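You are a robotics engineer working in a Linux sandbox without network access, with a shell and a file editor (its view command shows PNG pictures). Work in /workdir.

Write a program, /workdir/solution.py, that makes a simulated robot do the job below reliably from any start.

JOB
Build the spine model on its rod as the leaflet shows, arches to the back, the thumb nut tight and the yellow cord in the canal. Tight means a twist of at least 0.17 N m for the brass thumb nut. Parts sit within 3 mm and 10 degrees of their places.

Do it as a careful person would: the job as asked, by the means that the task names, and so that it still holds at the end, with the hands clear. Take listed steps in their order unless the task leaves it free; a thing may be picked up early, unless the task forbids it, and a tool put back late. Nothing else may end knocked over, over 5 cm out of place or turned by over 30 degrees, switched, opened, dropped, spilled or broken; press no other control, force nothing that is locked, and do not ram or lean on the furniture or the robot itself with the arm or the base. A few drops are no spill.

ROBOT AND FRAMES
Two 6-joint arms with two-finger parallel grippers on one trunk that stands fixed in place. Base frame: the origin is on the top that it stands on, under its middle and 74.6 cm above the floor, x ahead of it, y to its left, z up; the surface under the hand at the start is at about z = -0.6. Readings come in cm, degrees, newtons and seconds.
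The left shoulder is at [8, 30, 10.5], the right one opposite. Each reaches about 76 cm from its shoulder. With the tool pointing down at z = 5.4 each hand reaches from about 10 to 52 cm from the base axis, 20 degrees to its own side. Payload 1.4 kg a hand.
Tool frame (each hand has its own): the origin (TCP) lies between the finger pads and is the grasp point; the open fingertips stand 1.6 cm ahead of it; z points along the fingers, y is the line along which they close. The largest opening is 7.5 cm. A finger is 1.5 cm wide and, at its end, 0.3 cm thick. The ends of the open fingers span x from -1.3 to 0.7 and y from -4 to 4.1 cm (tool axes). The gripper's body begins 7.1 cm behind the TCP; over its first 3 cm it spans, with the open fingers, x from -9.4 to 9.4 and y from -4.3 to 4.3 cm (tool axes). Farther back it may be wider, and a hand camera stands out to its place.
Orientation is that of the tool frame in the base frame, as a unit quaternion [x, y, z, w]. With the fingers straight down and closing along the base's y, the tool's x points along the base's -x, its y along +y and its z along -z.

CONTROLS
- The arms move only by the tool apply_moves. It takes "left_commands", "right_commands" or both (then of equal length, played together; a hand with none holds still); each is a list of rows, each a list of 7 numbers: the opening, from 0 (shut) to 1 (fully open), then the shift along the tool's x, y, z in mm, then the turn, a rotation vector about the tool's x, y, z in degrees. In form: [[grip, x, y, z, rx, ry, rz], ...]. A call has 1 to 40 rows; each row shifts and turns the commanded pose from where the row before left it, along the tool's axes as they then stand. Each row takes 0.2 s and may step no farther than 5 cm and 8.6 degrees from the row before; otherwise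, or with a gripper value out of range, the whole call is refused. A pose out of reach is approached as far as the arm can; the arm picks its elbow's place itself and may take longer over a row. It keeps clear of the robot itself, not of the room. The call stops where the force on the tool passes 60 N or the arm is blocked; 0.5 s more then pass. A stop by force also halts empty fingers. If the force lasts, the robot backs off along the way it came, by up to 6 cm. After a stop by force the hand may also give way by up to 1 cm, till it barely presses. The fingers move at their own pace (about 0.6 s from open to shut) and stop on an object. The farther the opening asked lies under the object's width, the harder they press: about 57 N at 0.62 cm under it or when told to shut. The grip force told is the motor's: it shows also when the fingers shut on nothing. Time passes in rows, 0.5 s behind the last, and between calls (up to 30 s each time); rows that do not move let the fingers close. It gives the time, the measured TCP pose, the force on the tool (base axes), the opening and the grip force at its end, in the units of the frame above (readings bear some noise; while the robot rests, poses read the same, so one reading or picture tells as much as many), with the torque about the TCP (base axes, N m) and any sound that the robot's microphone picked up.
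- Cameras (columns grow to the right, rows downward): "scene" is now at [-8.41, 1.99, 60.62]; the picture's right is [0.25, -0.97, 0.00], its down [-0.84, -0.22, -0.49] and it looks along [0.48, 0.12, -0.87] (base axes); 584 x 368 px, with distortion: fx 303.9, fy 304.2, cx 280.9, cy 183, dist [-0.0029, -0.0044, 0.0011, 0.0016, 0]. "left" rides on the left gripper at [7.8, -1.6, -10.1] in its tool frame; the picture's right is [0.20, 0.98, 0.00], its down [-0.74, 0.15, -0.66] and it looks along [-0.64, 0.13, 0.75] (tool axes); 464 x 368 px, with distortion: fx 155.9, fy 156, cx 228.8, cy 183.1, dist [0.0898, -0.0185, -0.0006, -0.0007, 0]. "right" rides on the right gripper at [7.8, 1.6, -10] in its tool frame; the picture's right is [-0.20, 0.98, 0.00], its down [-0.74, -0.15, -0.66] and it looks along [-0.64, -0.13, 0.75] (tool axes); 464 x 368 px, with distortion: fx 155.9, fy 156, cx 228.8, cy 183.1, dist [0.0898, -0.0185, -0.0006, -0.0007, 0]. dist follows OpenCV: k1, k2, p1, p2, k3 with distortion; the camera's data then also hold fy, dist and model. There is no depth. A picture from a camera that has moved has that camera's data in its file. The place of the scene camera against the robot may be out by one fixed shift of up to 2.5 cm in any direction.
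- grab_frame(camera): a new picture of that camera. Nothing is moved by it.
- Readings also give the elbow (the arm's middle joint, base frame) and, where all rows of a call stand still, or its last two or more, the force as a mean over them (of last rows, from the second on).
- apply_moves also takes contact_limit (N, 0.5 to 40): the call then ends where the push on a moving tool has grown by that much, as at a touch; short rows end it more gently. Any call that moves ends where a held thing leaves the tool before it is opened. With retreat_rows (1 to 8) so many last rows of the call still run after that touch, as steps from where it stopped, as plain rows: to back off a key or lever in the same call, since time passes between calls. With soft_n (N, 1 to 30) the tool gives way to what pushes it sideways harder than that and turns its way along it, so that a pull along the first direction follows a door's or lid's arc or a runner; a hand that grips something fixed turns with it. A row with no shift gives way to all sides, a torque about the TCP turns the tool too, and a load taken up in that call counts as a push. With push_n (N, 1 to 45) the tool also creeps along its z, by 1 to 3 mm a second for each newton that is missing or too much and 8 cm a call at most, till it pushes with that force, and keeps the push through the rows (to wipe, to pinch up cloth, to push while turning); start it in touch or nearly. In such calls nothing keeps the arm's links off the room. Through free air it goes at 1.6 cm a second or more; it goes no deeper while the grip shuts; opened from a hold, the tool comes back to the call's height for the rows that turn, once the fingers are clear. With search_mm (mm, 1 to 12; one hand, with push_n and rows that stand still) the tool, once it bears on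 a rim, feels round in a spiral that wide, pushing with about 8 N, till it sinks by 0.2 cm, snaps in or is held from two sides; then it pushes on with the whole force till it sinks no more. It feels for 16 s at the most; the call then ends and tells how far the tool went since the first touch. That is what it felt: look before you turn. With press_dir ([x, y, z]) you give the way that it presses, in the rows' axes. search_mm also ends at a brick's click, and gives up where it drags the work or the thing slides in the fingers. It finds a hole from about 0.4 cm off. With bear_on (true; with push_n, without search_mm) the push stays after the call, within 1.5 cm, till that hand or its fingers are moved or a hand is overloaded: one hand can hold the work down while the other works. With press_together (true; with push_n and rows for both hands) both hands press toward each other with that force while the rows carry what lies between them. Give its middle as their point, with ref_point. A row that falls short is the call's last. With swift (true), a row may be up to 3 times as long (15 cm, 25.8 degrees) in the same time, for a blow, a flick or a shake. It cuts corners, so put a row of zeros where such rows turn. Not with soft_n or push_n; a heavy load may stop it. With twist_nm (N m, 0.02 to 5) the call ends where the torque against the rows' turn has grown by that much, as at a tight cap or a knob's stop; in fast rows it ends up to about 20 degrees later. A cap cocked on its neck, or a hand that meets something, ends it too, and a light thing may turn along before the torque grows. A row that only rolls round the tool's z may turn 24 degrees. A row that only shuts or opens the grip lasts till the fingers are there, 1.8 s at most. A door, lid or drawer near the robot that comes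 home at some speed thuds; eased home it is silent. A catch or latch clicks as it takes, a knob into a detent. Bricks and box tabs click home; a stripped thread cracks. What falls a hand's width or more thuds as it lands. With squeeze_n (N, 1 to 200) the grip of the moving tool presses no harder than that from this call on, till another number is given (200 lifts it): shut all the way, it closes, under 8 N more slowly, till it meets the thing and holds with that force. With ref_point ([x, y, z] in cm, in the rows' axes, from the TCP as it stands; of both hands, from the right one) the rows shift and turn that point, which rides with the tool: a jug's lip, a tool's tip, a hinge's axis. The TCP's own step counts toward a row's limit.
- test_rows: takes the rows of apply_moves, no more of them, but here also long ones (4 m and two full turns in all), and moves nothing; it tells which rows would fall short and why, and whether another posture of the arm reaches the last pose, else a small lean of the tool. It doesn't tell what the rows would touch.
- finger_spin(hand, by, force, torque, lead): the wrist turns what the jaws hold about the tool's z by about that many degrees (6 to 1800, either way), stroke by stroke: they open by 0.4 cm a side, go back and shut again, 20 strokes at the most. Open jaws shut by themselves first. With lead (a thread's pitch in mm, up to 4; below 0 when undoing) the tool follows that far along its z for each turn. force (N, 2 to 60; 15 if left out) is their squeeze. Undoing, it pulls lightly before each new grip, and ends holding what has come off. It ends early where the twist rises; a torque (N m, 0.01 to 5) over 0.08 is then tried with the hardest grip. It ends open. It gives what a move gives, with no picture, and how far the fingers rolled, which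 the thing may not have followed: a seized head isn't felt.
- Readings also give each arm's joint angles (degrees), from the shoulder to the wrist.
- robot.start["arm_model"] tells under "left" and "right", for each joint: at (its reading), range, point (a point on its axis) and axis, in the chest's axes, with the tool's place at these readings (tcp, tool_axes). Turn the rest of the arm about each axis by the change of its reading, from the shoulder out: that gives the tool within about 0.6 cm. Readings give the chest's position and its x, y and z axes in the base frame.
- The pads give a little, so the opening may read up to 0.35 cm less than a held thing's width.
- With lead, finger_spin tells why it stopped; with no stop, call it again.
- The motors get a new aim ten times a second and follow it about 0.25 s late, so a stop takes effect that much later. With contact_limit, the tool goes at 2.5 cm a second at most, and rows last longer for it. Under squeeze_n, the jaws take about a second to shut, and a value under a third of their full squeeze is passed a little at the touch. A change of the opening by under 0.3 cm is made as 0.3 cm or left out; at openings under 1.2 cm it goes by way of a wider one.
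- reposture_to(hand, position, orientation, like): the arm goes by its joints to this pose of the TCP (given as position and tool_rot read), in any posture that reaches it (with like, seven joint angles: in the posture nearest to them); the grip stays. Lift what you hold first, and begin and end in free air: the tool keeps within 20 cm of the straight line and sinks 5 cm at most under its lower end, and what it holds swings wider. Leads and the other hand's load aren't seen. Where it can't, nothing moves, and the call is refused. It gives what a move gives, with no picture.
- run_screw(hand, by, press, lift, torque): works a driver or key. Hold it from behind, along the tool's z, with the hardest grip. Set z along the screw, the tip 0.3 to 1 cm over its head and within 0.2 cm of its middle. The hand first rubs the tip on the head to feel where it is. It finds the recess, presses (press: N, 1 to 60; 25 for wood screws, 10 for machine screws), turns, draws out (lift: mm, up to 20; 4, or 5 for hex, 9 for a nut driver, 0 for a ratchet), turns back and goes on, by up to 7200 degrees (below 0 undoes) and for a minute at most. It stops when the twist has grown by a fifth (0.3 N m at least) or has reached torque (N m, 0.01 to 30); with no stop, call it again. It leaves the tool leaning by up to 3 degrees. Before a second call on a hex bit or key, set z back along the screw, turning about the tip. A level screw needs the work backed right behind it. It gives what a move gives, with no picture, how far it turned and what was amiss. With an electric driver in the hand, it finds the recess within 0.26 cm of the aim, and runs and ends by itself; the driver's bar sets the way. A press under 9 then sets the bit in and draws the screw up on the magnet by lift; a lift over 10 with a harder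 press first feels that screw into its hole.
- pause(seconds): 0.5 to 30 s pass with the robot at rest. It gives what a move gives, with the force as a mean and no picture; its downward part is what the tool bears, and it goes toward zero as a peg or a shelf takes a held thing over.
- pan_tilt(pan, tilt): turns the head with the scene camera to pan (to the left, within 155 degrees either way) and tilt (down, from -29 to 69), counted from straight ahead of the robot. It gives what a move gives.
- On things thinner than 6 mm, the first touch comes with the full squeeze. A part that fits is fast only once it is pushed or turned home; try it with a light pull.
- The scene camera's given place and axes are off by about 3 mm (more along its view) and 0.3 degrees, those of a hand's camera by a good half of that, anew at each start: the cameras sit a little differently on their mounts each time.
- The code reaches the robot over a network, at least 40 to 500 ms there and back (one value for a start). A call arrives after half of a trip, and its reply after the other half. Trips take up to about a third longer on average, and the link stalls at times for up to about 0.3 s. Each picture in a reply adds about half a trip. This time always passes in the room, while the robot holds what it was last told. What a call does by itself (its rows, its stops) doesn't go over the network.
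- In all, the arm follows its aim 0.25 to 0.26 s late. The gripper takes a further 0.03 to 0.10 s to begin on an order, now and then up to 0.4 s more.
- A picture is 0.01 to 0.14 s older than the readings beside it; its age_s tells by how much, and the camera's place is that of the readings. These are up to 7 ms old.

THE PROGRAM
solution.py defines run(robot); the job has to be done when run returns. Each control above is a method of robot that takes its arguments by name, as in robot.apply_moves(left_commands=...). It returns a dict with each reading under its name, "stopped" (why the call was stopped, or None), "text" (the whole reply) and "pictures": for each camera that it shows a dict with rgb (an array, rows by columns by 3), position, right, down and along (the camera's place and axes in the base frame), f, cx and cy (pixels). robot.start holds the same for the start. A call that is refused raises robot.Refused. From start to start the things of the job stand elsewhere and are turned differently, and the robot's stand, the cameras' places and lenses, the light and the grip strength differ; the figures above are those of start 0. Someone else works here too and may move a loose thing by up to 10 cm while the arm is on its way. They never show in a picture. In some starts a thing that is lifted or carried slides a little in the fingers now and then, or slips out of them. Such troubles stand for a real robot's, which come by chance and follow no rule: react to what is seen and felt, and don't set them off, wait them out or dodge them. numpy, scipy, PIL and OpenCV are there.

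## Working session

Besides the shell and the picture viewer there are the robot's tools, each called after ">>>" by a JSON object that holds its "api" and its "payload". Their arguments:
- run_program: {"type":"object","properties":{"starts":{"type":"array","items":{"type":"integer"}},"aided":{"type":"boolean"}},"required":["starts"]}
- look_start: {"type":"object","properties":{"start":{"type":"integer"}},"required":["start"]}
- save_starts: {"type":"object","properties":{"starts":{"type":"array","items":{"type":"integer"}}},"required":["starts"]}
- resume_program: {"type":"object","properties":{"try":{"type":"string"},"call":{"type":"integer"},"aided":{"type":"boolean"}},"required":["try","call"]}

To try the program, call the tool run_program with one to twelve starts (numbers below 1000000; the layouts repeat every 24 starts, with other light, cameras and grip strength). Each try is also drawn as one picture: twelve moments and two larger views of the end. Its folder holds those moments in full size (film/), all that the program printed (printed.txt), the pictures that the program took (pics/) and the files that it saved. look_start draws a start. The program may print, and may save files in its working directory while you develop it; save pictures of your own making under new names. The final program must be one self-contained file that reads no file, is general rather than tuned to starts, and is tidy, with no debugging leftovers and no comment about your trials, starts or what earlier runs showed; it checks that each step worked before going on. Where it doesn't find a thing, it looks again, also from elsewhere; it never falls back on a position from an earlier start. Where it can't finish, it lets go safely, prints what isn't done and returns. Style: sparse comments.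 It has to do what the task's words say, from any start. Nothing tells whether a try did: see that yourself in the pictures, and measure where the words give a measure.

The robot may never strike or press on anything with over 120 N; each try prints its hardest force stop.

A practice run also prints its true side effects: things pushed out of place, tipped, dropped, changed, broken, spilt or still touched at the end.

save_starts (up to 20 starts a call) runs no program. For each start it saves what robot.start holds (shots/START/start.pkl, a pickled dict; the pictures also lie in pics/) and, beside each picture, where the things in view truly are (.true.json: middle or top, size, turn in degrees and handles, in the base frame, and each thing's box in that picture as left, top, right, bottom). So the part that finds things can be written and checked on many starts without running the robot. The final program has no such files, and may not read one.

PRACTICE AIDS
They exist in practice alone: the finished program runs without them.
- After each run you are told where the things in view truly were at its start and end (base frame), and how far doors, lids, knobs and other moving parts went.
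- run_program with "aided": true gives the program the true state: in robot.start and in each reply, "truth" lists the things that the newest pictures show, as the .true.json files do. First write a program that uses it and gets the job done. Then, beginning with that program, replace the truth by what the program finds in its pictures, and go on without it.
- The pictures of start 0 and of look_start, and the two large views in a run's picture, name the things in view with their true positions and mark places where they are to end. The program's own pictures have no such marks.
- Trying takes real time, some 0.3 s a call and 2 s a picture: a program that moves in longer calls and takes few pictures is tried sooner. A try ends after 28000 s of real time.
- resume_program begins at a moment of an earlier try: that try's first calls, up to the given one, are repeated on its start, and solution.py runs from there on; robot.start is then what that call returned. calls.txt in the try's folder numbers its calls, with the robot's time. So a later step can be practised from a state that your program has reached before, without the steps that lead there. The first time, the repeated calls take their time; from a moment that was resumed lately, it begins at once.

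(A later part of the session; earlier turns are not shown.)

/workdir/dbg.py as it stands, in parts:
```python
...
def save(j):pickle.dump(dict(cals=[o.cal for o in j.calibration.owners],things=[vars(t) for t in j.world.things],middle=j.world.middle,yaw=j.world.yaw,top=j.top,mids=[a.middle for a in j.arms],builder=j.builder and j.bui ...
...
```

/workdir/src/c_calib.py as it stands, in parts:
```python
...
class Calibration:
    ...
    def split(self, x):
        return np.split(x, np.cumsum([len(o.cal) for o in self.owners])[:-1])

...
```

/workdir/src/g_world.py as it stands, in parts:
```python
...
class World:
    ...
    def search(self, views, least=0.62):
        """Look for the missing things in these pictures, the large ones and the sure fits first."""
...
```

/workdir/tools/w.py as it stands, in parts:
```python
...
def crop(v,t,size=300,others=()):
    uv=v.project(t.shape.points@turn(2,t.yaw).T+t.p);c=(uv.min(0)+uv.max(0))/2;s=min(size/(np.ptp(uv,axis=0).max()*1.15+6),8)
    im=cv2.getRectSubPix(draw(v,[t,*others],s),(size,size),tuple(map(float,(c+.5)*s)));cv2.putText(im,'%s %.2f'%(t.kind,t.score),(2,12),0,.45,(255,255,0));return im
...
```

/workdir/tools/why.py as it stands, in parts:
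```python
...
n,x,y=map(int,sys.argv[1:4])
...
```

>>> {"api": "run_program", "payload": {"starts": [341,342,339,291,315,318], "aided": true}}

```text
start 341: the program ran to its end; ended at 1570 s after 883 calls; force stops 0; side effects: none; picture: runs/066_start341/film.png
truly, at the start (base frame, cm): spinal disc middle [8.6, -7.2, -0.1], turned 17.0 degrees; red tipped vertebra middle [35.4, 31.8, 0.8], turned 62.0 degrees; spinal disc middle [42.0, -11.7, -0.1], turned -24.0 degrees; orange tipped vertebra middle [12.2, 49.3, 0.8], turned 123.0 degrees; spinal disc middle [29.9, -12.6, -0.1], turned -14.0 degrees; yellow tipped vertebra middle [28.3, 62.7, 0.7], turned -150.0 degrees; spinal disc middle [12.7, 13.7, -0.1], turned -111.0 degrees; green tipped vertebra middle [47.3, 27.1, 0.7], turned 77.0 degrees; spinal disc middle [50.2, -14.3, -0.1], turned -24.0 degrees; blue tipped vertebra middle [48.1, 50.1, 0.7], turned -76.0 degrees; spinal disc middle [52.2, 0.9, -0.1], turned -62.0 degrees; purple tipped vertebra middle [17.5, 29.9, 0.6], turned -35.0 degrees; black collar middle [38.3, -0.4, -0.1], turned -48.0 degrees; spinal cord model middle [53.3, -14.5, 0.7], turned 92.0 degrees; brass thumb nut middle [40.5, -6.4, 0.2], turned 175.0 degrees; cord holder middle [39.2, -25.8, 3.4], turned -97.0 degrees
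truly, at the end (base frame, cm): spinal disc middle [34.1, 14.1, 21.7], turned 82.0 degrees; red tipped vertebra middle [36.7, 13.7, 7.2], turned -100.0 degrees; orange tipped vertebra middle [36.8, 13.7, 10.5], turned -99.0 degrees; spinal disc middle [34.1, 14.1, 15.3], turned 81.0 degrees; yellow tipped vertebra middle [36.8, 13.7, 13.7], turned -99.0 degrees; spinal disc middle [34.1, 14.1, 18.5], turned -99.0 degrees; green tipped vertebra middle [36.8, 13.7, 16.9], turned -100.0 degrees; spinal disc middle [34.0, 14.1, 12.1], turned 81.0 degrees; blue tipped vertebra middle [36.9, 13.7, 20.1], turned -98.0 degrees; purple tipped vertebra middle [36.9, 13.6, 23.2], turned -100.0 degrees; spinal cord model middle [36.9, 13.8, 22.6], turned 98.0 degrees; brass thumb nut middle [34.0, 14.2, 25.8], turned 119.0 degrees

start 342: the program ran to its end; ended at 1314 s after 729 calls; force stops 0; side effects: none; picture: runs/066_start342/film.png
truly, at the start (base frame, cm): spinal disc middle [52.2, -1.8, -0.1], turned -79.0 degrees; red tipped vertebra middle [45.8, 50.5, 0.8], turned -88.0 degrees; spinal disc middle [11.4, 13.6, -0.1], turned 111.0 degrees; orange tipped vertebra middle [33.0, 34.7, 0.8], turned -107.0 degrees; spinal disc middle [49.4, -14.3, -0.1], turned -41.0 degrees; yellow tipped vertebra middle [14.6, 62.6, 0.8], turned 35.0 degrees; spinal disc middle [22.4, -18.9, -0.1], turned -57.0 degrees; green tipped vertebra middle [45.5, 35.9, 0.7], turned 91.0 degrees; spinal disc middle [32.8, -13.9, -0.1], turned 157.0 degrees; blue tipped vertebra middle [44.6, 62.6, 0.7], turned 11.0 degrees; spinal disc middle [57.6, 16.2, -0.1], turned -142.0 degrees; purple tipped vertebra middle [20.2, 46.1, 0.6], turned 162.0 degrees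; black collar middle [19.3, -6.3, 0.0], turned 49.0 degrees; spinal cord model middle [47.7, -3.0, 0.3], turned -111.0 degrees; brass thumb nut middle [7.0, -4.6, 0.2], turned 114.0 degrees; cord holder middle [41.9, -22.6, 3.4], turned -96.0 degrees
truly, at the end (base frame, cm): red tipped vertebra middle [39.3, 17.0, 7.1], turned -97.0 degrees; spinal disc middle [36.7, 17.3, 15.3], turned 83.0 degrees; orange tipped vertebra middle [39.4, 16.9, 10.4], turned -98.0 degrees; spinal disc middle [36.6, 17.3, 8.8], turned 83.0 degrees; yellow tipped vertebra middle [39.4, 16.9, 13.7], turned -98.0 degrees; spinal disc middle [36.6, 17.3, 18.5], turned 84.0 degrees; green tipped vertebra middle [39.4, 16.9, 16.9], turned -98.0 degrees; spinal disc middle [36.7, 17.3, 12.0], turned -96.0 degrees; blue tipped vertebra middle [39.4, 16.9, 20.1], turned -97.0 degrees; spinal disc middle [36.6, 17.3, 21.6], turned -98.0 degrees; purple tipped vertebra middle [39.4, 17.0, 23.1], turned -96.0 degrees; black collar middle [36.6, 17.4, 24.6], turned 123.0 degrees; spinal cord model middle [39.3, 16.7, 21.4], turned 46.0 degrees; brass thumb nut middle [36.6, 17.3, 25.8], turned -105.0 degrees

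start 339: the program ran to its end; ended at 1807 s after 910 calls; force stops 0; side effects: none; picture: runs/066_start339/film.png
truly, at the start (base frame, cm): spinal disc middle [24.0, -5.4, -0.4], turned 79.0 degrees; red tipped vertebra middle [28.6, 49.2, 0.5], turned -156.0 degrees; spinal disc middle [41.2, 0.1, -0.4], turned -82.0 degrees; orange tipped vertebra middle [20.3, 34.1, 0.5], turned 82.0 degrees; spinal disc middle [21.7, 2.0, -0.4], turned -174.0 degrees; yellow tipped vertebra middle [27.3, 63.2, 0.5], turned 158.0 degrees; spinal disc middle [21.2, 9.6, -0.4], turned 115.0 degrees; green tipped vertebra middle [11.3, 53.9, 0.4], turned 82.0 degrees; spinal disc middle [4.1, -11.9, -0.4], turned 71.0 degrees; blue tipped vertebra middle [42.4, 61.5, 0.4], turned -27.0 degrees; spinal disc middle [59.7, 13.0, -0.4], turned 44.0 degrees; purple tipped vertebra middle [34.9, 36.6, 0.3], turned -64.0 degrees; black collar middle [27.9, -17.0, -0.3], turned -121.0 degrees; spinal cord model middle [31.9, -11.0, 0.0], turned 105.0 degrees; brass thumb nut middle [53.1, -10.9, -0.1], turned 68.0 degrees; cord holder middle [44.3, -20.0, 3.1], turned -88.0 degrees
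truly, at the end (base frame, cm): spinal disc middle [33.8, 18.8, 15.0], turned 91.0 degrees; red tipped vertebra middle [36.4, 18.8, 6.9], turned -89.0 degrees; orange tipped vertebra middle [36.5, 18.9, 10.2], turned -89.0 degrees; spinal disc middle [33.8, 18.8, 11.8], turned -89.0 degrees; yellow tipped vertebra middle [36.5, 18.8, 13.4], turned -89.0 degrees; spinal disc middle [33.8, 18.8, 8.5], turned 91.0 degrees; green tipped vertebra middle [36.6, 18.8, 16.6], turned -91.0 degrees; spinal disc middle [33.8, 18.9, 18.2], turned -89.0 degrees; blue tipped vertebra middle [36.6, 18.9, 19.8], turned -89.0 degrees; spinal disc middle [24.1, 17.8, -0.4], turned 76.0 degrees; purple tipped vertebra middle [34.7, 19.2, 22.0], turned -88.0 degrees; black collar middle [31.3, 12.3, 1.3], turned -136.0 degrees; spinal cord model middle [31.9, -11.0, 0.0], turned 105.0 degrees; brass thumb nut middle [24.5, -0.2, -0.1], turned 4.0 degrees

start 291: the program ran to its end; ended at 1291 s after 742 calls; force stops 0; side effects: none; picture: runs/066_start291/film.png
truly, at the start (base frame, cm): spinal disc middle [24.0, -5.4, -0.4], turned 79.0 degrees; red tipped vertebra middle [28.6, 49.2, 0.5], turned -156.0 degrees; spinal disc middle [41.2, 0.1, -0.4], turned -82.0 degrees; orange tipped vertebra middle [20.3, 34.1, 0.5], turned 82.0 degrees; spinal disc middle [21.7, 2.0, -0.4], turned -174.0 degrees; yellow tipped vertebra middle [27.3, 63.2, 0.5], turned 158.0 degrees; spinal disc middle [21.2, 9.6, -0.4], turned 115.0 degrees; green tipped vertebra middle [11.3, 53.9, 0.4], turned 82.0 degrees; spinal disc middle [4.1, -11.9, -0.4], turned 71.0 degrees; blue tipped vertebra middle [42.4, 61.5, 0.4], turned -27.0 degrees; spinal disc middle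 [59.7, 13.0, -0.4], turned 44.0 degrees; purple tipped vertebra middle [34.9, 36.6, 0.3], turned -64.0 degrees; black collar middle [27.9, -17.0, -0.3], turned -121.0 degrees; spinal cord model middle [31.8, -11.0, 0.0], turned 105.0 degrees; brass thumb nut middle [53.1, -10.9, -0.1], turned 68.0 degrees; cord holder middle [44.3, -20.0, 3.1], turned -88.0 degrees
truly, at the end (base frame, cm): spinal disc middle [33.4, 18.5, 15.0], turned 90.0 degrees; red tipped vertebra middle [36.1, 18.6, 6.9], turned -88.0 degrees; orange tipped vertebra middle [36.1, 18.6, 10.1], turned -89.0 degrees; spinal disc middle [33.4, 18.6, 11.8], turned -90.0 degrees; yellow tipped vertebra middle [36.1, 18.6, 13.4], turned -88.0 degrees; spinal disc middle [33.3, 18.6, 8.5], turned 91.0 degrees; green tipped vertebra middle [36.1, 18.6, 16.6], turned -90.0 degrees; spinal disc middle [33.4, 18.6, 18.2], turned -90.0 degrees; blue tipped vertebra middle [36.2, 18.6, 19.8], turned -91.0 degrees; spinal disc middle [33.3, 18.6, 21.3], turned 90.0 degrees; purple tipped vertebra middle [36.2, 18.6, 22.8], turned -90.0 degrees; black collar middle [33.4, 18.6, 24.3], turned -48.0 degrees; spinal cord model middle [36.2, 18.8, 21.2], turned 100.0 degrees; brass thumb nut middle [33.4, 18.6, 25.5], turned -94.0 degrees

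start 315: the program ran to its end; ended at 1205 s after 700 calls; force stops 0; side effects: none; picture: runs/066_start315/film.png
truly, at the start (base frame, cm): spinal disc middle [24.0, -5.4, -0.4], turned 79.0 degrees; red tipped vertebra middle [28.6, 49.2, 0.5], turned -156.0 degrees; spinal disc middle [41.2, 0.1, -0.4], turned -82.0 degrees; orange tipped vertebra middle [20.3, 34.1, 0.5], turned 82.0 degrees; spinal disc middle [21.7, 2.0, -0.4], turned -174.0 degrees; yellow tipped vertebra middle [27.3, 63.2, 0.5], turned 158.0 degrees; spinal disc middle [21.2, 9.6, -0.4], turned 115.0 degrees; green tipped vertebra middle [11.3, 53.9, 0.4], turned 82.0 degrees; spinal disc middle [4.1, -11.9, -0.4], turned 71.0 degrees; blue tipped vertebra middle [42.4, 61.5, 0.4], turned -27.0 degrees; spinal disc middle [59.7, 13.0, -0.4], turned 44.0 degrees; purple tipped vertebra middle [34.9, 36.6, 0.3], turned -64.0 degrees; black collar middle [27.9, -17.0, -0.3], turned -121.0 degrees; spinal cord model middle [31.5, -11.1, 0.0], turned 105.0 degrees; brass thumb nut middle [53.1, -10.9, -0.1], turned 68.0 degrees; cord holder middle [44.3, -20.0, 3.1], turned -88.0 degrees
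truly, at the end (base frame, cm): spinal disc middle [33.3, 18.6, 15.0], turned 94.0 degrees; red tipped vertebra middle [36.0, 18.7, 6.9], turned -88.0 degrees; orange tipped vertebra middle [36.0, 18.6, 10.2], turned -89.0 degrees; spinal disc middle [33.3, 18.6, 11.8], turned -88.0 degrees; yellow tipped vertebra middle [36.0, 18.8, 13.4], turned -87.0 degrees; green tipped vertebra middle [36.1, 18.8, 16.7], turned -87.0 degrees; spinal disc middle [33.3, 18.6, 18.2], turned -85.0 degrees; blue tipped vertebra middle [36.1, 18.8, 19.8], turned -85.0 degrees; spinal disc middle [33.3, 18.6, 21.4], turned 94.0 degrees; purple tipped vertebra middle [36.1, 18.8, 22.9], turned -86.0 degrees; black collar middle [33.3, 18.6, 24.4], turned -46.0 degrees; spinal cord model middle [35.9, 19.0, 21.2], turned 103.0 degrees; brass thumb nut middle [33.3, 18.6, 25.6], turned 155.0 degrees

start 318: the program ran to its end; ended at 1324 s after 736 calls; force stops 0; side effects: none; picture: runs/066_start318/film.png
truly, at the start (base frame, cm): spinal disc middle [52.3, -1.8, -0.1], turned -78.0 degrees; red tipped vertebra middle [45.8, 50.5, 0.8], turned -88.0 degrees; spinal disc middle [11.4, 13.6, -0.1], turned 111.0 degrees; orange tipped vertebra middle [33.0, 34.7, 0.8], turned -107.0 degrees; spinal disc middle [49.4, -14.3, -0.1], turned -41.0 degrees; yellow tipped vertebra middle [14.6, 62.6, 0.8], turned 35.0 degrees; spinal disc middle [22.4, -18.9, -0.1], turned -57.0 degrees; green tipped vertebra middle [45.5, 35.9, 0.7], turned 91.0 degrees; spinal disc middle [32.8, -13.9, -0.1], turned 157.0 degrees; blue tipped vertebra middle [44.6, 62.6, 0.7], turned 11.0 degrees; spinal disc middle [57.6, 16.2, -0.1], turned -142.0 degrees; purple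 tipped vertebra middle [20.2, 46.1, 0.6], turned 162.0 degrees; black collar middle [19.3, -6.3, 0.0], turned 49.0 degrees; spinal cord model middle [47.7, -2.2, 0.7], turned -107.0 degrees; brass thumb nut middle [7.0, -4.6, 0.2], turned 114.0 degrees; cord holder middle [41.9, -22.6, 3.4], turned -96.0 degrees
truly, at the end (base frame, cm): red tipped vertebra middle [39.3, 16.9, 7.2], turned -97.0 degrees; spinal disc middle [36.7, 17.3, 15.3], turned 82.0 degrees; orange tipped vertebra middle [39.4, 17.0, 10.4], turned -97.0 degrees; spinal disc middle [36.7, 17.3, 8.8], turned 83.0 degrees; yellow tipped vertebra middle [39.5, 16.8, 13.7], turned -98.0 degrees; spinal disc middle [36.7, 17.3, 18.5], turned 83.0 degrees; green tipped vertebra middle [39.4, 16.8, 16.9], turned -99.0 degrees; spinal disc middle [36.7, 17.2, 12.0], turned -98.0 degrees; blue tipped vertebra middle [39.5, 16.9, 20.1], turned -99.0 degrees; spinal disc middle [36.7, 17.2, 21.6], turned -99.0 degrees; purple tipped vertebra middle [39.5, 16.8, 23.1], turned -99.0 degrees; black collar middle [36.6, 17.3, 24.6], turned 121.0 degrees; spinal cord model middle [39.6, 17.1, 21.5], turned 91.0 degrees; brass thumb nut middle [36.7, 17.3, 25.8], turned -129.0 degrees
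```

```bash
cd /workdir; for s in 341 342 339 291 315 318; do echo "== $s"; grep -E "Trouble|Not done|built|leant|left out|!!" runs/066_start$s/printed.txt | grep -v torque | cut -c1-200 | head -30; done
```

```text
== 341
The model is built.
== 342
The model is built.
== 339
Trouble: the red sticks on the rod
Trouble: no way to take the disc
Trouble: no way to take the disc
Trouble: no way to take the disc
Trouble: no way to take the disc
Trouble: no way to take the disc
1313   !! 621 None ['heard: thud']
Trouble: the fingers missed the nut
1706   !! 857 None ['heard: thud, thud']
Trouble: the fingers missed the nut
Trouble: the fingers missed the nut
Trouble: the fingers missed the nut
Trouble: the fingers missed the nut
Trouble: the fingers missed the nut
Trouble: the fingers missed the nut
Trouble: the fingers missed the nut
Not done: tightening the nut, laying the cord.
== 291
The model is built.
== 315
The model is built.
== 318
The model is built.
```

```bash
cd /workdir && grep -vE "hover|track" runs/066_start339/printed.txt | awk '$1+0>850 || $1+0==0' | cut -c1-230 | head -110
```

```text
Trouble: the red sticks on the rod
854   probe -0.03 [-0.31  0.02 27.3 ] [-0.03 -0.14 27.33]
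861   probe -0.02 [-0.01  0.25 27.3 ] [ 0.38 -0.02 27.32]
869   probe -0.03 [-0.58  0.02 27.3 ] [-0.33 -0.22 27.33]
877   probe -0.04 [-0.28  0.25 27.3 ] [ 0.13  0.08 27.34]
882   probe 0.74 [ 0.69  0.05 27.3 ] [ 0.8   0.06 26.56]
885   seat [ 0.89 -0.02 18.84] 18.65 [1.7, -1.1, 4.4]
888 == mount blue call 456
897  look 70 blue True [40.2  59.36] [0.07 0.24] 63.11 0.92 (array([42.4, 61.5,  0.4]), -27.0, 0)
908  pick blue left 0 55 open 4.23 off [-0.06 -0.   -0.07]
919   probe 0.05 [-0.05  0.02 27.3 ] [ 0.21 -0.11 27.25]
924   probe 0.06 [-0.31  0.02 27.3 ] [-0.07 -0.18 27.24]
930   probe 0.06 [ 0.09  0.22 27.3 ] [ 0.36  0.02 27.24]
936   probe 0.06 [-0.21  0.25 27.3 ] [ 0.06 -0.01 27.24]
941   probe 0.08 [-0.61  0.02 27.3 ] [-0.32 -0.13 27.22]
948   probe 0.76 [ 0.65  0.02 27.3 ] [ 0.82 -0.09 26.54]
951   seat [ 0.93 -0.01 19.42] 19.43 [1.1, -1.7, 1.7]
954 == mount disc call 493
970  look 74 disc False [59.25 13.29] [ 0.26 -0.06] -45.99 0.86 (array([59.7, 13. , -0.4]), 44.0, 0)
Trouble: no way to take the disc
989 == mount disc call 501
989 explore ['disc']
989 explored sta(33,19)0.85 lea(60,44)0.80 hol(44,-20)0.84 pur(32,36)0.85 nut(53,-11)0.82 cor(34,-10)0.82 col(27,-17)0.79 dis(33,19)0.88 red(33,19)0.92 dis(33,19)0.89 ora(33,19)0.90 dis(33,19)0.87 yel(33,19)0.91 dis(33,19)0.89 gre
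1007  look 78 disc False [59.23 13.44] [0.24 0.12] -48.78 0.85 (array([59.7, 13. , -0.4]), 44.0, 0)
1022  look 80 disc False [59.26 13.31] [ 0.03 -0.13] -45.49 0.87 (array([59.7, 13. , -0.4]), 44.0, 0)
Trouble: no way to take the disc
1040 == mount disc call 514
1040 explore ['disc']
1040 explored sta(33,19)0.85 lea(60,44)0.80 hol(44,-20)0.84 pur(32,36)0.85 nut(53,-11)0.82 cor(34,-10)0.82 col(27,-17)0.79 dis(33,19)0.88 red(33,19)0.92 dis(33,19)0.89 ora(33,19)0.90 dis(33,19)0.87 yel(33,19)0.91 dis(33,19)0.89 gr
1057  look 84 disc False [59.22 13.36] [0.23 0.05] -46.61 0.86 (array([59.7, 13. , -0.4]), 44.0, 0)
Trouble: no way to take the disc
1075 == mount disc call 523
1075 explore ['disc']
1075 explored sta(33,19)0.85 lea(60,44)0.80 hol(44,-20)0.84 pur(32,36)0.85 nut(53,-11)0.82 cor(34,-10)0.82 col(27,-17)0.79 dis(33,19)0.88 red(33,19)0.92 dis(33,19)0.89 ora(33,19)0.90 dis(33,19)0.87 yel(33,19)0.91 dis(33,19)0.89 gr
1092  look 88 disc False [59.22 13.44] [0.24 0.13] -48.15 0.85 (array([59.7, 13. , -0.4]), 44.0, 0)
1106  look 90 disc False [59.24 13.28] [ 0.02 -0.16] -45.4 0.88 (array([59.7, 13. , -0.4]), 44.0, 0)
Trouble: no way to take the disc
1125 == mount disc call 536
1125 explore ['disc']
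1125 explored sta(33,19)0.85 lea(60,44)0.80 hol(44,-20)0.84 pur(32,36)0.85 nut(53,-11)0.82 cor(34,-10)0.82 col(27,-17)0.79 dis(33,19)0.88 red(33,19)0.92 dis(33,19)0.89 ora(33,19)0.90 dis(33,19)0.87 yel(33,19)0.91 dis(33,19)0.89 gr
1142  look 94 disc False [59.24 13.4 ] [0.26 0.09] -46.92 0.86 (array([59.7, 13. , -0.4]), 44.0, 0)
1157  look 96 disc False [59.22 13.31] [-0.02 -0.09] -46.78 0.86 (array([59.7, 13. , -0.4]), 44.0, 0)
Trouble: no way to take the disc
1176 == mount disc call 549
1176 explore ['disc']
1176 explored sta(33,19)0.85 lea(60,44)0.80 hol(44,-20)0.84 pur(32,36)0.85 nut(53,-11)0.82 cor(34,-10)0.82 col(27,-17)0.79 dis(33,19)0.88 red(33,19)0.92 dis(33,19)0.89 ora(33,19)0.90 dis(33,19)0.87 yel(33,19)0.91 dis(33,19)0.89 gr
1193  look 100 disc True [59.25 13.45] [0.27 0.14] -46.21 0.85 (array([59.7, 13. , -0.4]), 44.0, 0)
1206  pick disc left 170 44 open 4.39 off [ 0.02  0.   -0.08]
1217  put [31.   3.5] 135.0
1224  look 102 disc True [31.03  3.84] [0.07 0.27] 135.1 0.88 (array([31.7,  3.5, -0.4]), 45.0, 0)
1236  pick disc left 0 50 open 4.33 off [-0.01  0.   -0.03]
1244   probe -0.01 [-0.05  0.02 27.3 ] [ 0.27 -0.16 27.31]
1251   probe -0.0 [-0.31  0.02 27.3 ] [ 0.04 -0.15 27.3 ]
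1259   probe 0.2 [ 0.15  0.19 27.3 ] [ 0.59  0.02 27.1 ]
1267   probe 0.0 [-0.15  0.25 27.3 ] [ 0.16  0.1  27.3 ]
1272   probe 0.02 [-0.58  0.02 27.3 ] [-0.32 -0.16 27.28]
1276   probe 0.01 [-0.88  0.02 27.3 ] [-0.61 -0.22 27.29]
1283   probe 0.01 [-0.45  0.25 27.3 ] [-0.1   0.08 27.29]
1289   probe -0.01 [-0.08 -0.35 27.3 ] [ 0.22 -0.54 27.31]
1296   probe 0.22 [ 0.89  0.02 27.3 ] [ 0.82  0.1  27.08]
1304   probe 0.01 [ 0.02  0.45 27.3 ] [ 0.38  0.18 27.29]
1309   probe 1.0 [-1.21  0.02 27.3 ] [-1.24 -0.08 26.3 ]
1312   seat [-1.18 -0.07 21.86] 21.78 [1.4, -0.5, 3.1]
1313   !! 621 None ['heard: thud']
1314 == mount purple call 623
1321  look 106 purple True [31.57 35.47] [ 0.03 -0.1 ] 26.68 0.91 (array([34.9, 36.6,  0.3]), -64.0, 0)
1330  pick purple left 0 0 open 4.05 off [-0.03 -0.   -0.04]
1337  put [34.5 38.5] 15.0
1343  look 108 purple True [34.58 38.55] [0.04 0.11] 15.02 0.91 (array([38.1, 39. ,  0.3]), -75.0, 0)
1355  pick purple left 0 55 open 4.05 off [ 0.07 -0.   -0.06]
1366   probe 0.11 [-0.05  0.02 27.3 ] [ 0.18 -0.16 27.19]
1372   probe 0.1 [-0.31  0.02 27.3 ] [ 0.05 -0.22 27.2 ]
1379   probe 0.15 [ 0.19  0.15 27.3 ] [ 0.57  0.01 27.15]
1385   probe 0.12 [-0.11  0.25 27.3 ] [ 0.16  0.01 27.18]
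1390   probe 0.12 [-0.58  0.02 27.3 ] [-0.3  -0.19 27.18]
1396   probe 0.11 [-0.41  0.25 27.3 ] [-0.21  0.06 27.19]
1403   probe 0.97 [-0.88  0.02 27.3 ] [-0.92  0.15 26.33]
1406   seat [-0.95  0.06 22.48] 22.56 [1.6, -0.9, 0.8]
1409 == mount collar call 680
1415  look 112 collar True [ 27.35 -16.97] [ 0.11 -0.06] -29.2 0.79 (array([ 27.9, -17. ,  -0.3]), -121.0, 0)
1426  pick collar left 0 50 open 2.11 off [-0.03  0.    0.02]
1436   probe -0.04 [-0.05  0.02 27.3 ] [ 0.25 -0.19 27.34]
1440   probe -0.04 [-0.2   0.02 27.3 ] [ 0.15 -0.18 27.34]
1452   probe -0.04 [ 0.05  0.12 27.3 ] [ 0.33 -0.08 27.34]
1458   probe -0.03 [-0.11  0.15 27.3 ] [ 0.16 -0.15 27.33]
1463   probe 0.06 [-0.35  0.02 27.3 ] [-0.36  0.07 27.24]
1468   probe -0.02 [-0.18 -0.13 27.3 ] [ 0.11 -0.21 27.32]
1476   probe 0.02 [-0.25  0.17 27.3 ] [-0.25  0.29 27.28]
1482   probe -0.01 [-0.01  0.25 27.3 ] [ 0.28  0.19 27.31]
1489   probe 0.05 [-0.33 -0.11 27.3 ] [-0.37 -0.01 27.25]
1495   probe -0.03 [ 0.39  0.05 27.3 ] [ 0.66 -0.08 27.33]
1501   probe 0.82 [-0.53  0.02 27.3 ] [-0.54  0.02 26.48]
1503   seat [-0.56  0.04 24.56] 24.76 [1.2, -0.9, 2.1]
1506 == mount nut call 739
1516  look 116 nut True [ 52.63 -10.46] [0.02 0.22] -29.2 0.82 (array([ 53.1, -10.9,  -0.1]), 68.0, 0)
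1524  pick nut right 0 25 open 2.36 off [ 0.08  0.   -0.11]
1532  put [24.  0.] 60.0
1544  look 118 nut True [24.2   0.27] [0.2  0.26] 54.8 0.82 (array([24.8,  0. , -0.1]), 113.0, 0)
1555  pick nut left 0 50 open 2.41 off [-0.04 -0.   -0.08]
1564   probe -0.03 [-0.05  0.02 27.3 ] [ 0.16 -0.17 27.33]
1568   probe 0.34 [-0.2   0.02 27.3 ] [-0.25  0.09 26.96]
1578   probe -0.04 [ 0.07  0.1  27.3 ] [ 0.41 -0.05 27.34]
1584   probe -0.03 [-0.11 -0.11 27.3 ] [ 0.21 -0.32 27.33]
1591   probe -0.04 [-0.05  0.17 27.3 ] [ 0.31 -0.01 27.34]
1597   probe 0.34 [-0.35  0.   27.3 ] [-0.3  -0.02 26.96]
1603   probe 0.35 [-0.26 -0.13 27.3 ] [-0.3  -0.03 26.95]
1611   probe 0.34 [-0.5   0.04 27.3 ] [-0.31 -0.1  26.96]
1619   probe -0.04 [ 0.07  0.25 27.3 ] [ 0.4   0.03 27.34]
1627   probe 0.34 [-0.36  0.15 27.3 ] [-0.27  0.06 26.96]
1635   probe -0.06 [-0.13 -0.25 27.3 ] [ 0.31 -0.5  27.36]
```

```bash
cd /workdir && grep -vE "track" runs/066_start341/printed.txt | cut -c1-330 | (head -8; echo ...; tail -28)
```

```text
72 survey red(38,32)0.70 gre(51,28)0.69 yel(27,67)0.63 nut(41,-7)0.78 col(38,-1)0.85 dis(8,-8)0.64 sta(36,14)0.90 lea(66,36)0.72 hol(42,-26)0.83 blu(46,50)0.90 dis(32,-13)0.89 dis(54,2)0.88 dis(44,-12)0.87 dis(45,-10)0.82 dis(56,4)0.80 cor(60,-14)0.70 ora(-3,30)0.58 missing ['vertebra']
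160 cal 0.14 723 56 -0.08 0.05
184 cal 0.14 1222 75 -0.06 0.06
184 rod [33.42 14.    0.  ] [ 0.23 -0.13  0.  ]
184 prepared left [33.42 14.    0.  ] -6.77 red(37,31)0.79 gre(49,27)0.75 nut(40,-6)0.78 col(37,-0)0.85 dis(8,-7)0.74 sta(33,14)0.82 lea(64,35)0.67 hol(38,-26)0.82 blu(44,50)0.87 dis(29,-12)0.85 dis(51,1)0.83 dis(41,-12)0.81 yel(26,65)0.86 pur(15,28)0.74 dis(49,-14)0.73 missing ['vertebra', 'cord', 'disc']
184 == mount disc call 68
184 explore ['vertebra', 'cord', 'disc']
267 explored red(37,31)0.79 gre(49,27)0.75 nut(40,-6)0.78 col(37,-0)0.85 dis(8,-7)0.74 sta(33,14)0.82 lea(64,35)0.67 hol(38,-26)0.82 blu(44,50)0.87 dis(29,-12)0.85 dis(51,1)0.83 dis(41,-12)0.81 yel(26,65)0.86 pur(15,28)0.74 dis(49,-14)0.73 ora(14,51)0.91 cor(55,-14)0.73 dis(12,14)0.88 missing []
...
1110   probe 0.93 [-0.2   0.02 27.3 ] [-0.28 -0.   26.37]
1112   seat [-0.3  -0.04 26.38] 25.66 [1.4, -3.4, 4.7]
1114 == tighten call 589
1348   !! 694 stopped in row 3 (left hand): the torque grew by the amount asked; the commanded pose is now the measured one ['stopped in row 3 (left hand): the torque grew by the amount asked; the commanded pose is now the measured one']
1397 snug 0.16
1402   !! 743 stopped in row 2 (left hand): the torque grew by the amount asked; the commanded pose is now the measured one ['stopped in row 2 (left hand): the torque grew by the amount asked; the commanded pose is now the measured one']
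1450 snug 0.36
1456   !! 792 stopped in row 2 (left hand): the torque grew by the amount asked; the commanded pose is now the measured one ['stopped in row 2 (left hand): the torque grew by the amount asked; the commanded pose is now the measured one']
1492 snug 0.44
1493 == lay_cord call 827
1493   stand [-0.66  0.14] -3.54 0.65
1504 rod [33.46 14.5   0.  ] [0.04 0.5  0.  ]
1504   stand [-0.79 -0.48] -3.5 0.66
1510  look 127 cord True [24.08  0.02] [ 0.03 -0.08] 181.27 0.84 (array([22.3, -0.1,  0.3]), 92.0, 82)
1517  pick cord left 180 -8 open 1.11 off [-0.14 -0.   -0.05]
1524   hover 2 at [ 2.53 -0.   32.67] err [ 0.07 -0.01 -0.22] bias [ 0.07  0.09 -0.09]
1534   hover 5 at [ 2.49 -0.14 27.88] err [ 0.    0.14 -0.28] bias [-0.24  0.6  -0.7 ]
1536   probe 0.65 [ 2.48  0.   27.2 ] [ 2.55 -0.13 26.55]
1544   hover 5 at [ 2.24 -0.07 28.13] err [-0.    0.07 -0.53] bias [-0.43  0.7  -0.7 ]
1546   probe -0.45 [ 2.23 -0.   27.2 ] [ 2.3  -0.07 27.65]
1555   hover 5 at [ 2.38 -0.12 27.79] err [-0.01  0.12 -0.19] bias [-0.22  0.7  -0.7 ]
1556   probe 0.61 [ 2.35 -0.   27.2 ] [ 2.49 -0.09 26.59]
1557 gauge 2.4
1565   hover 5 at [ 2.69 -0.23 26.07] err [0.13 0.22 0.08] bias [ 0.52  0.7  -0.48]
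1570 final ('purple ti', [36.9, 13.6, 23.2], -100.0, 0) ('spinal co', [36.9, 13.8, 22.6], 98.0, 15) ('brass thu', [34.0, 14.2, 25.8], 119.0, 0)
The model is built.
1570 end 313.59
                                                                                                                                                                                                                                                                                                                                          
```

```bash
cd /workdir && grep -vE "hover|track" runs/066_start339/printed.txt | awk '$1+0<850' | grep -vE "probe (-?0\.[0-2])" | cut -c1-200 | head -70; ls runs/066_start341/film runs/066_start341/pics | tail -22
```

```text
18 survey sta(33,19)0.90 lea(60,44)0.82 hol(44,-20)0.80 pur(32,35)0.88 red(27,51)0.89 ora(23,33)0.81 blu(41,59)0.90 yel(28,65)0.87 gre(14,53)0.68 nut(53,-11)0.85 cor(34,-10)0.83 dis(22,2)0.91 dis(4,-1
109 cal 0.11 272 50 -0.15 -0.03
127 cal 0.14 679 60 -0.1 -0.02
127 rod [32.6  18.66  0.  ] [ 0.05 -0.06  0.  ]
127 prepared left [32.6  18.66  0.  ] 2.43 sta(33,19)0.85 lea(60,44)0.80 hol(44,-20)0.84 pur(32,36)0.85 red(27,52)0.86 blu(40,59)0.82 yel(27,66)0.87 nut(53,-11)0.82 cor(34,-10)0.82 dis(21,2)0.87 dis(3
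127 == mount disc call 51
165  look 24 disc True [40.65  0.2 ] [ 0.05 -0.07] 9.21 0.88 (array([41.2,  0.1, -0.4]), -82.0, 0)
174  pick disc left 0 50 open 4.33 off [-0.03 -0.   -0.1 ]
183   probe 0.91 [-0.05  0.02 27.3 ] [ 0.01 -0.06 26.39]
191   seat [ 0.12 -0.02  5.76] 5.6 [-1.0, 1.1, 2.8]
194 == mount red call 72
204  look 28 red True [26.41 51.88] [-0.15  0.12] -65.86 0.91 (array([28.6, 49.2,  0.5]), -156.0, 0)
213  pick red left 0 0 open 5.03 off [ 0.13 -0.   -0.12]
222  put [34.5 49. ] 30.0
228  look 30 red True [34.43 49.31] [-0.03  0.21] 30.51 0.92 (array([37.7, 50.3,  0.5]), -60.0, 0)
240  pick red left 0 55 open 5.03 off [-0.06 -0.    0.02]
253   probe 0.78 [-0.05  0.02 27.3 ] [ 0.08  0.03 26.52]
Trouble: the red sticks on the rod
262   seat [ 0.82 -0.18  6.41] 6.38 [-6.7, 1.1, 7.4]
265 == mount disc call 110
274  look 34 disc True [20.53  9.65] [ 0.06 -0.09] 24.91 0.89 (array([21.2,  9.6, -0.4]), 115.0, 0)
284  pick disc left 0 50 open 4.33 off [-0.06  0.   -0.14]
360   probe 0.72 [ 0.52 -0.18 27.3 ] [ 0.67 -0.3  26.58]
368   seat [ 0.79 -0.15  9.13] 8.93 [-2.4, 1.2, 2.1]
371 == mount orange call 173
371   stand [ 0.68 -2.03] 1.7 0.65
379  look 38 orange True [21.9 33.8] [-0.26  0.02] 172.44 0.87 (array([20.3, 34.1,  0.5]), 82.0, 0)
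388  pick orange left 180 -20 open 4.85 off [ 0.04 -0.    0.06]
397  put [24.  45.5] 90.0
405  look 40 orange True [24.17 45.38] [ 0.19 -0.05] 89.77 0.9 (array([25.1, 48. ,  0.5]), 0.0, 0)
415  pick orange left 0 55 open 4.83 off [-0.09  0.   -0.1 ]
436   probe 0.61 [ 0.19  0.15 27.3 ] [ 0.51 -0.14 26.69]
445   seat [ 0.58 -0.06  9.67] 9.71 [-0.5, 0.3, 1.5]
448 == mount disc call 216
448   stand [ 0.55 -0.58] 1.36 0.72
459  look 44 disc True [21.13  2.21] [0.09 0.11] -83.74 0.87 (array([21.7,  2. , -0.4]), -174.0, 0)
470  pick disc left 0 50 open 4.33 off [ 0.01 -0.   -0.08]
507   probe 0.87 [ 0.62  0.05 27.3 ] [ 0.66  0.06 26.43]
513   seat [ 0.73 -0.03 12.48] 12.23 [1.1, -0.4, 1.6]
516 == mount yellow call 253
526  look 48 yellow True [27.6  66.01] [0.14 0.11] -112.44 0.89 (array([27.3, 63.2,  0.5]), 158.0, 0)
535  pick yellow left 180 0 open 4.64 off [-0.02 -0.   -0.19]
547  put [13.5 -7. ] 225.0
555  look 50 yellow True [13.74 -7.04] [ 0.07 -0.03] 223.99 0.91 (array([12.3, -9.1,  0.5]), 134.0, 0)
565  pick yellow left 0 55 open 4.62 off [0.06 0.   0.08]
589   probe 0.69 [ 0.19  0.15 27.3 ] [ 0.51 -0.09 26.61]
596   seat [ 0.74 -0.05 13.18] 13.01 [0.9, -1.2, 2.7]
599 == mount disc call 296
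607  look 54 disc True [23.49 -5.34] [ 0.08 -0.06] -10.02 0.89 (array([24. , -5.4, -0.4]), 79.0, 0)
617  pick disc left 0 50 open 4.33 off [-0.04 -0.   -0.16]
655   probe 0.89 [ 0.69  0.02 27.3 ] [ 0.79  0.1  26.41]
660   seat [ 0.88 -0.04 15.68] 15.47 [1.4, -1.4, 2.3]
663 == mount green call 334
674  look 58 green True [13.25 53.77] [0.03 0.17] 172.61 0.88 (array([11.3, 53.9,  0.4]), 82.0, 0)
682  pick green left 0 0 open 4.44 off [-0.02  0.   -0.07]
693  put [31. 49.] 45.0
699  look 60 green True [31.05 49.22] [0.05 0.22] 44.44 0.91 (array([33.9, 50.8,  0.4]), -46.0, 0)
711  pick green left 0 55 open 4.44 off [-0.01 -0.   -0.05]
770   probe 0.88 [ 0.82  0.05 27.3 ] [ 0.85  0.08 26.42]
776   seat [ 1.01  0.07 16.25] 16.25 [0.5, -1.5, 1.6]
779 == mount disc call 399
794  look 64 disc True [  3.38 -12.05] [-0.03 -0.14] -17.85 0.9 (array([  4.1, -11.9,  -0.4]), 71.0, 0)
802  pick disc right 0 -20 open 4.33 off [ 0.04 -0.   -0.04]
812  put [17.  0.] 105.0
825  look 66 disc True [16.88  0.28] [-0.09  0.21] 103.53 0.9 (array([17.6,  0.3, -0.4]), -166.0, 0)
837  pick disc left 0 50 open 4.33 off [-0.1  -0.   -0.07]
Trouble: no way to take the disc
Trouble: no way to take the disc
Trouble: no way to take the disc
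Trouble: no way to take the disc
613_left.json
613_left.png
857_scene.json
857_scene.png
859_left.json
859_left.png
861_left.json
861_left.png
863_left.json
863_left.png
865_left.json
865_left.png
867_left.json
867_left.png
868_scene.json
868_scene.png
871_left.json
871_left.png
911_scene.json
911_scene.png
912_left.json
912_left.png
```

```bash
cd /workdir; cat tools/why.py; cat src/b_space.py; python3 - <<'E'
import glob,re,numpy as np
R={}
for f in sorted(glob.glob('runs/06[0-6]_*/printed.txt')+glob.glob('runs/058_*/printed.txt')):
    if '066_start339' in f: continue
    kind=None;n=0;last=None
    for l in open(f):
        m=re.search(r'== mount (\w+)',l)
        if m:kind=m.group(1);n=0
        m=re.search(r'probe (\S+) \[(.*?)\] \[(.*?)\]',l)
        if m:n+=1;last=[float(x) for x in m.group(2).split()][:2]+[float(x) for x in m.group(3).split()][:2]
        if ' seat ' in l and last:
            k=kind if kind in('disc','collar','nut') else 'vert'
            R.setdefault(k,[]).append((n,*last,f[5:17]));last=None
for k,v in R.items():
    a=np.array([x[:5] for x in v]);d=np.hypot(a[:,3],a[:,4])
    print(k,len(a),'n pct',np.percentile(a[:,0],[50,80,95,100]),'off',np.percentile(d,[50,80,90,95,99,100]).round(2))
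    print('  ',[(x[0],x[3],x[4],x[5]) for x,dd in zip(v,d) if dd>.55])
E
```

```text
import sys;sys.path.insert(0,'tools')
from limit import *
n,x,y=map(int,sys.argv[1:4])
j=setup(n);P=j.world.parts();F=[t for t in j.world.things if t not in P];t=min(P,key=lambda t:norm(t.p-vec(x,y,0)));j.world.things=F+[t]
print([(f.kind,f.p[:2].round(1),f.yaw) for f in F],t.p,t.yaw,[norm((t.p-a.chain.base)[:2]) for a in j.arms])
R=[];Lf=j.world.all('leaflet')[0]
for a in j.arms:
  for y in itertools.product(range(0,180,3),range(10,56,2)):
    g=Grip(a,'disc',*y)
    for k in(0,180):
        q=g.joints(t.p,t.yaw+k);r=a.chain.room(q)
        if r>2.5:
            B=Body(a.chain,g.opening);c=B.centres(q);o=[]
            for T in(j.stand,Lf):
                f=block_distance(c,T.blocks())-B.radii;f[len(B.tool):]-=B.ARM_MARGINS;i=f.argmin();o+=[round(float(f[i]),1),int(i)-len(B.tool)]
            R.append((-min(o[0],o[2]),a.side,y,round(float(r)),o,((c[i]-Lf.p)@turn(2,Lf.yaw)).round(1),B.radii[i],round(float(j.gaps(a,q[None],j.world.obstacles(t),g.opening)[0]),1),round(float(g.cost))))
for s in('left','right'):
    for r in [r for r in sorted(R,key=lambda r:r[0]) if r[1]==s][:4]:print('%.1f'%-r[0],*r[1:])
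for r in [r for r in sorted(R,key=lambda r:r[0]) if r[-1]<15][:4]:print('plain %.1f'%-r[0],*r[1:])


class Trouble(Exception):
    """A step did not go as planned; the caller may look again and retry."""


class Knock(Trouble):
    """The arm has met something hard."""


def block(centre, top, yaw=0.0, half=(0.0, 0.0), radius=0.0):
    """An upright obstacle: a rectangle with rounded corners that rises to top."""
    return [centre[0], centre[1], yaw, half[0], half[1], radius, top]


def block_distance(points, blocks):
    x, y, yaw, a, b, radius, top = np.array(blocks, np.float32).T
    points = points.astype(np.float32)
    dx, dy = points[..., :1] - x, points[..., 1:2] - y
    c, s = np.cos(np.radians(yaw)), np.sin(np.radians(yaw))
    u, v = np.maximum(abs(c * dx + s * dy) - a, 0), np.maximum(abs(c * dy - s * dx) - b, 0)
    side, above = np.sqrt(u * u + v * v) - radius, points[..., 2:] - top
    outside = np.sqrt(np.maximum(side, 0) ** 2 + np.maximum(above, 0) ** 2)
    return (outside + np.minimum(np.maximum(side, above), 0)).min(-1)


def frame_blocks(chain, pole=75.0):
    frame = [block((0, 0), 3.5, radius=5.8), block((-2, 0), pole, half=(2, 0), radius=4.0)]
    for foot in (chain.base, chain.base * [1, -1, 1]):
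        frame += [block(foot, 16.0, radius=7.0), block(foot, 2.6, half=(3.8, 10.2), radius=0.6)]
    return frame


def finger_balls(opening):
    half = opening / 2
    shape = [(0.0, 0.0, 1.0, 0.7), (-0.3, 0.3, 0.0, 0.9), (-1.0, 0.5, -1.0, 1.1),
             (-0.8, 0.9, -3.0, 1.3), (-3.0, 0.9, -3.0, 1.4),
             (-1.0, 1.2, -5.5, 1.7), (-4.2, 1.2, -5.5, 1.8), (-7.5, 1.2, -6.6, 1.7)]
    return np.array([(x, s * (half + y), z, r) for x, y, z, r in shape for s in (-1, 1)])


def hand_balls(mirror):
    rails = [(x, y, -8.4, 1.8) for x in (-1.2, -4.4, -7.7) for y in (-3, 0, 3)]
    motor = [(-4.4, 0, -11.5, 3.2), (-4.4, 0, -16.0, 3.5)]
    camera = [(x, -mirror * y, -11.2, r) for x, y, r in ((0.5, 0.7, 0.9), (3, 1.0, 0.9), (5.5, 1.3, 0.9))]
    return np.array(rails + motor + camera + [(8.5, -mirror * 1.75, -11.0, 1.75)])


class Body:
    """An arm as a set of balls, the hand's first."""

    ARM_RADII = np.array([3.8, 4.6, 3.8, 3.5, 3.5, 4.5, 5.5, 4.2, 3.8, 3.8])
    ARM_MARGINS = np.array([0.0, 1.5, 2.3, 2.5, 2.5, 2.6, 1.7, 1.0, 1.0, 0.5])

    def __init__(self, chain, opening, load=None):
        self.chain = chain
        self.load = np.zeros((0, 4)) if load is None else load
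        self.tool = np.vstack([self.load, finger_balls(opening), hand_balls(chain.mirror)])
        self.radii = np.r_[self.tool[:, 3], self.ARM_RADII]

    def centres(self, q):
        p, rot = self.chain.pose(q)
        hand = p[..., None, :] + self.tool[:, :3] @ np.swapaxes(rot, -1, -2)
        shoulder, elbow, knuckle, wrist = np.moveaxis(self.chain.skeleton(q)[0], -2, 0)
        across = heading(90 - self.chain.mirror * q[..., 0])
        motor = wrist + 6.0 * np.cross(unit(wrist - knuckle), across)
        arm = ([motor] + [knuckle + t * (elbow - knuckle) for t in np.linspace(0, 1, 6)]
               + [elbow + t * (shoulder - elbow) for t in (0.25, 0.5, 0.75)])
        return np.concatenate([hand, np.stack(arm, -2)], -2)

    def clearance(self, q, blocks, others=None):
        """The least gap to the table, the blocks, the robot's own frame and the other arm."""
        c, r, n = self.centres(q), self.radii, len(self.tool)
        free = block_distance(c, blocks) - r
        free[..., n:] -= self.ARM_MARGINS
        gaps = [free.min(-1), (c[..., 2] - r)[..., len(self.load) + 6:].min(-1)]
        gaps.append((block_distance(c[..., :-3, :], frame_blocks(self.chain)) - r[:-3]).min(-1))
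        gaps.append((norm(c[..., :n, None, :] - c[..., None, -6:, :]) - r[:n, None] - r[-6:]).min((-1, -2)) - 0.5)
        if others is not None:
            gaps.append((norm(c[..., ::2, None, :] - others[:, :3]) - r[::2, None] - others[:, 3]).min((-1, -2)) - 4)
        return np.where(self.chain.room(q) > 1, np.min(gaps, 0), -9)

    def height(self, q):
        return (self.centres(q)[..., 2] - self.radii).min(-1)


def between(a, b, step=2.0):
    return np.linspace(a, b, int(abs(b - a).max() / step) + 2)[1:]


def route(chain, start, goal, free):
    """Corners of a free path in joint space, from two trees that grow toward each other."""
    rng = np.random.default_rng(0)
    weight = np.array([1, 1, 1, 0.6, 0.4, 0.3])

    def grow(tree, target):
        branch = min(tree, key=lambda b: norm((b[-1] - target) * weight))
        steps = between(branch[-1], target)
        good = np.cumprod(free(steps)).sum()
        reached = good == len(steps)
        if reached or good > 2:
            tree.append(branch + [steps[-1 if reached else good * 2 // 3]])
        return reached

    trees = [[start]], [[goal]]
    if grow(trees[0], goal):
        return [goal]
    for i in range(600):
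        target = start + rng.uniform() * (goal - start) + rng.normal(0, rng.uniform(5, 45), 6)
        if i % 6 < 2:
            p, rot = chain.pose((start, goal)[i % 2])
            target = chain.joints(p + rng.uniform([-7, -7, 0], [7, 7, 14]), rot)
        grow(trees[i % 2], target)
        if grow(trees[1 - i % 2], trees[i % 2][-1][-1]):
            break
    else:
        return None
    corners = trees[0][-1] + trees[1][-1][-2::-1]
    for _ in range(2):
        points = np.vstack([corners[0]] + [between(a, b, 12) for a, b in zip(corners, corners[1:])])
        kept = [0]
        while kept[-1] < len(points) - 1:
            ahead = range(len(points) - 1, kept[-1] + 1, -1)
            kept.append(next((k for k in ahead if free(between(points[kept[-1]], points[k])).all()), kept[-1] + 1))
        corners = list(points[kept[::-1]])
    return corners[1:]
disc 239 n pct [1.  1.  2.1 3. ] off [0.1  0.17 0.23 0.28 0.34 0.39]
   []
vert 238 n pct [1. 1. 1. 4.] off [0.1  0.16 0.2  0.25 0.34 0.38]
   []
collar 39 n pct [1.  2.  7.1 9. ] off [0.11 0.21 0.26 0.37 0.47 0.48]
   []
nut 38 n pct [ 2.   3.6  6.  17. ] off [0.09 0.19 0.22 0.25 0.31 0.32]
   []
```

```bash
cd /workdir && python3 - <<'E'
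from PIL import Image
import glob
a=Image.open('runs/066_start341/pics/912_left.png').resize((928,736))
f=Image.open('runs/066_start341/film.png');print(f.size)
import os;print(os.listdir('runs/066_start341/film'))
a.save('v/a.png')
E
```

```text
(1280, 1000)
['03_402s.png', '07_960s.png', '08_1098s.png', '05_737s.png', '10_1493s.png', '00_0s.png', '09_1289s.png', '02_253s.png', '01_70s.png', '06_852s.png', '04_614s.png', '11_1570s.png']
```

View /workdir/runs/066_start341/film.png

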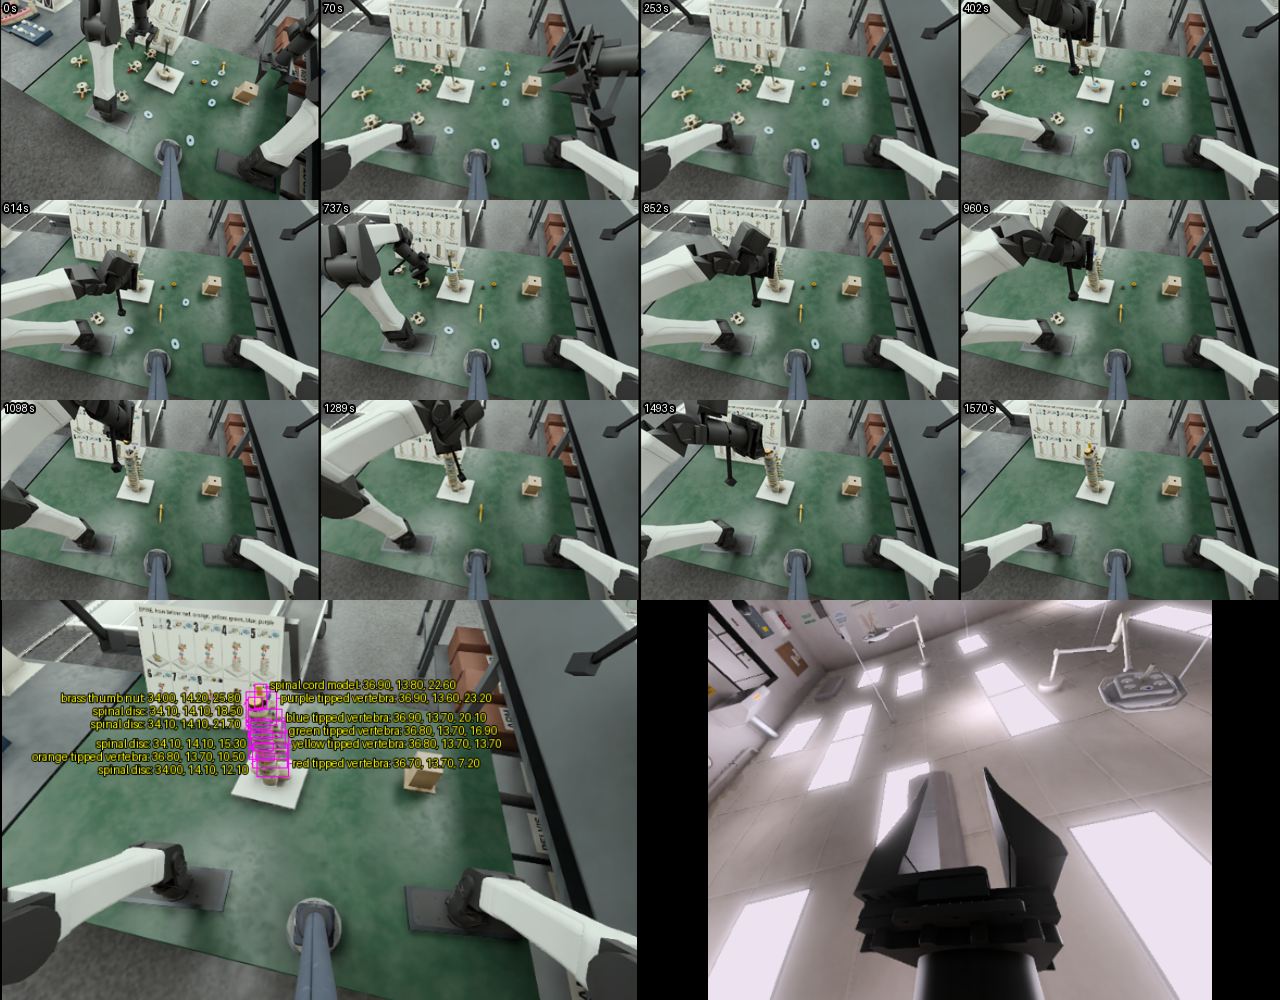

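```bash
cd /workdir && python3 - <<'E'
from PIL import Image
o=Image.new('RGB',(1500,800))
a=Image.open('runs/066_start341/film/11_1570s.png');print(a.size)
o.paste(a.crop((215,60,285,160)).resize((490,700),Image.BICUBIC),(0,0))
a=Image.open('runs/066_start341/pics/911_scene.png')
o.paste(a.crop((215,60,285,160)).resize((490,700),Image.BICUBIC),(500,0))
a=Image.open('runs/066_start318/film/11_1324s.png') if 0 else Image.open(sorted(__import__('glob').glob('runs/066_start318/film/11*'))[0])
o.paste(a.crop((200,50,270,150)).resize((490,700),Image.BICUBIC),(1000,0))
o.save('v/a.png')
o=Image.new('RGB',(1392,736))
for i,n in enumerate((859,861,863,865,867)):o.paste(Image.open(f'runs/066_start341/pics/{n}_left.png'),(i%3*464,i//3*368))
o.save('v/b.png')
E
```

```text
(640, 400)
```

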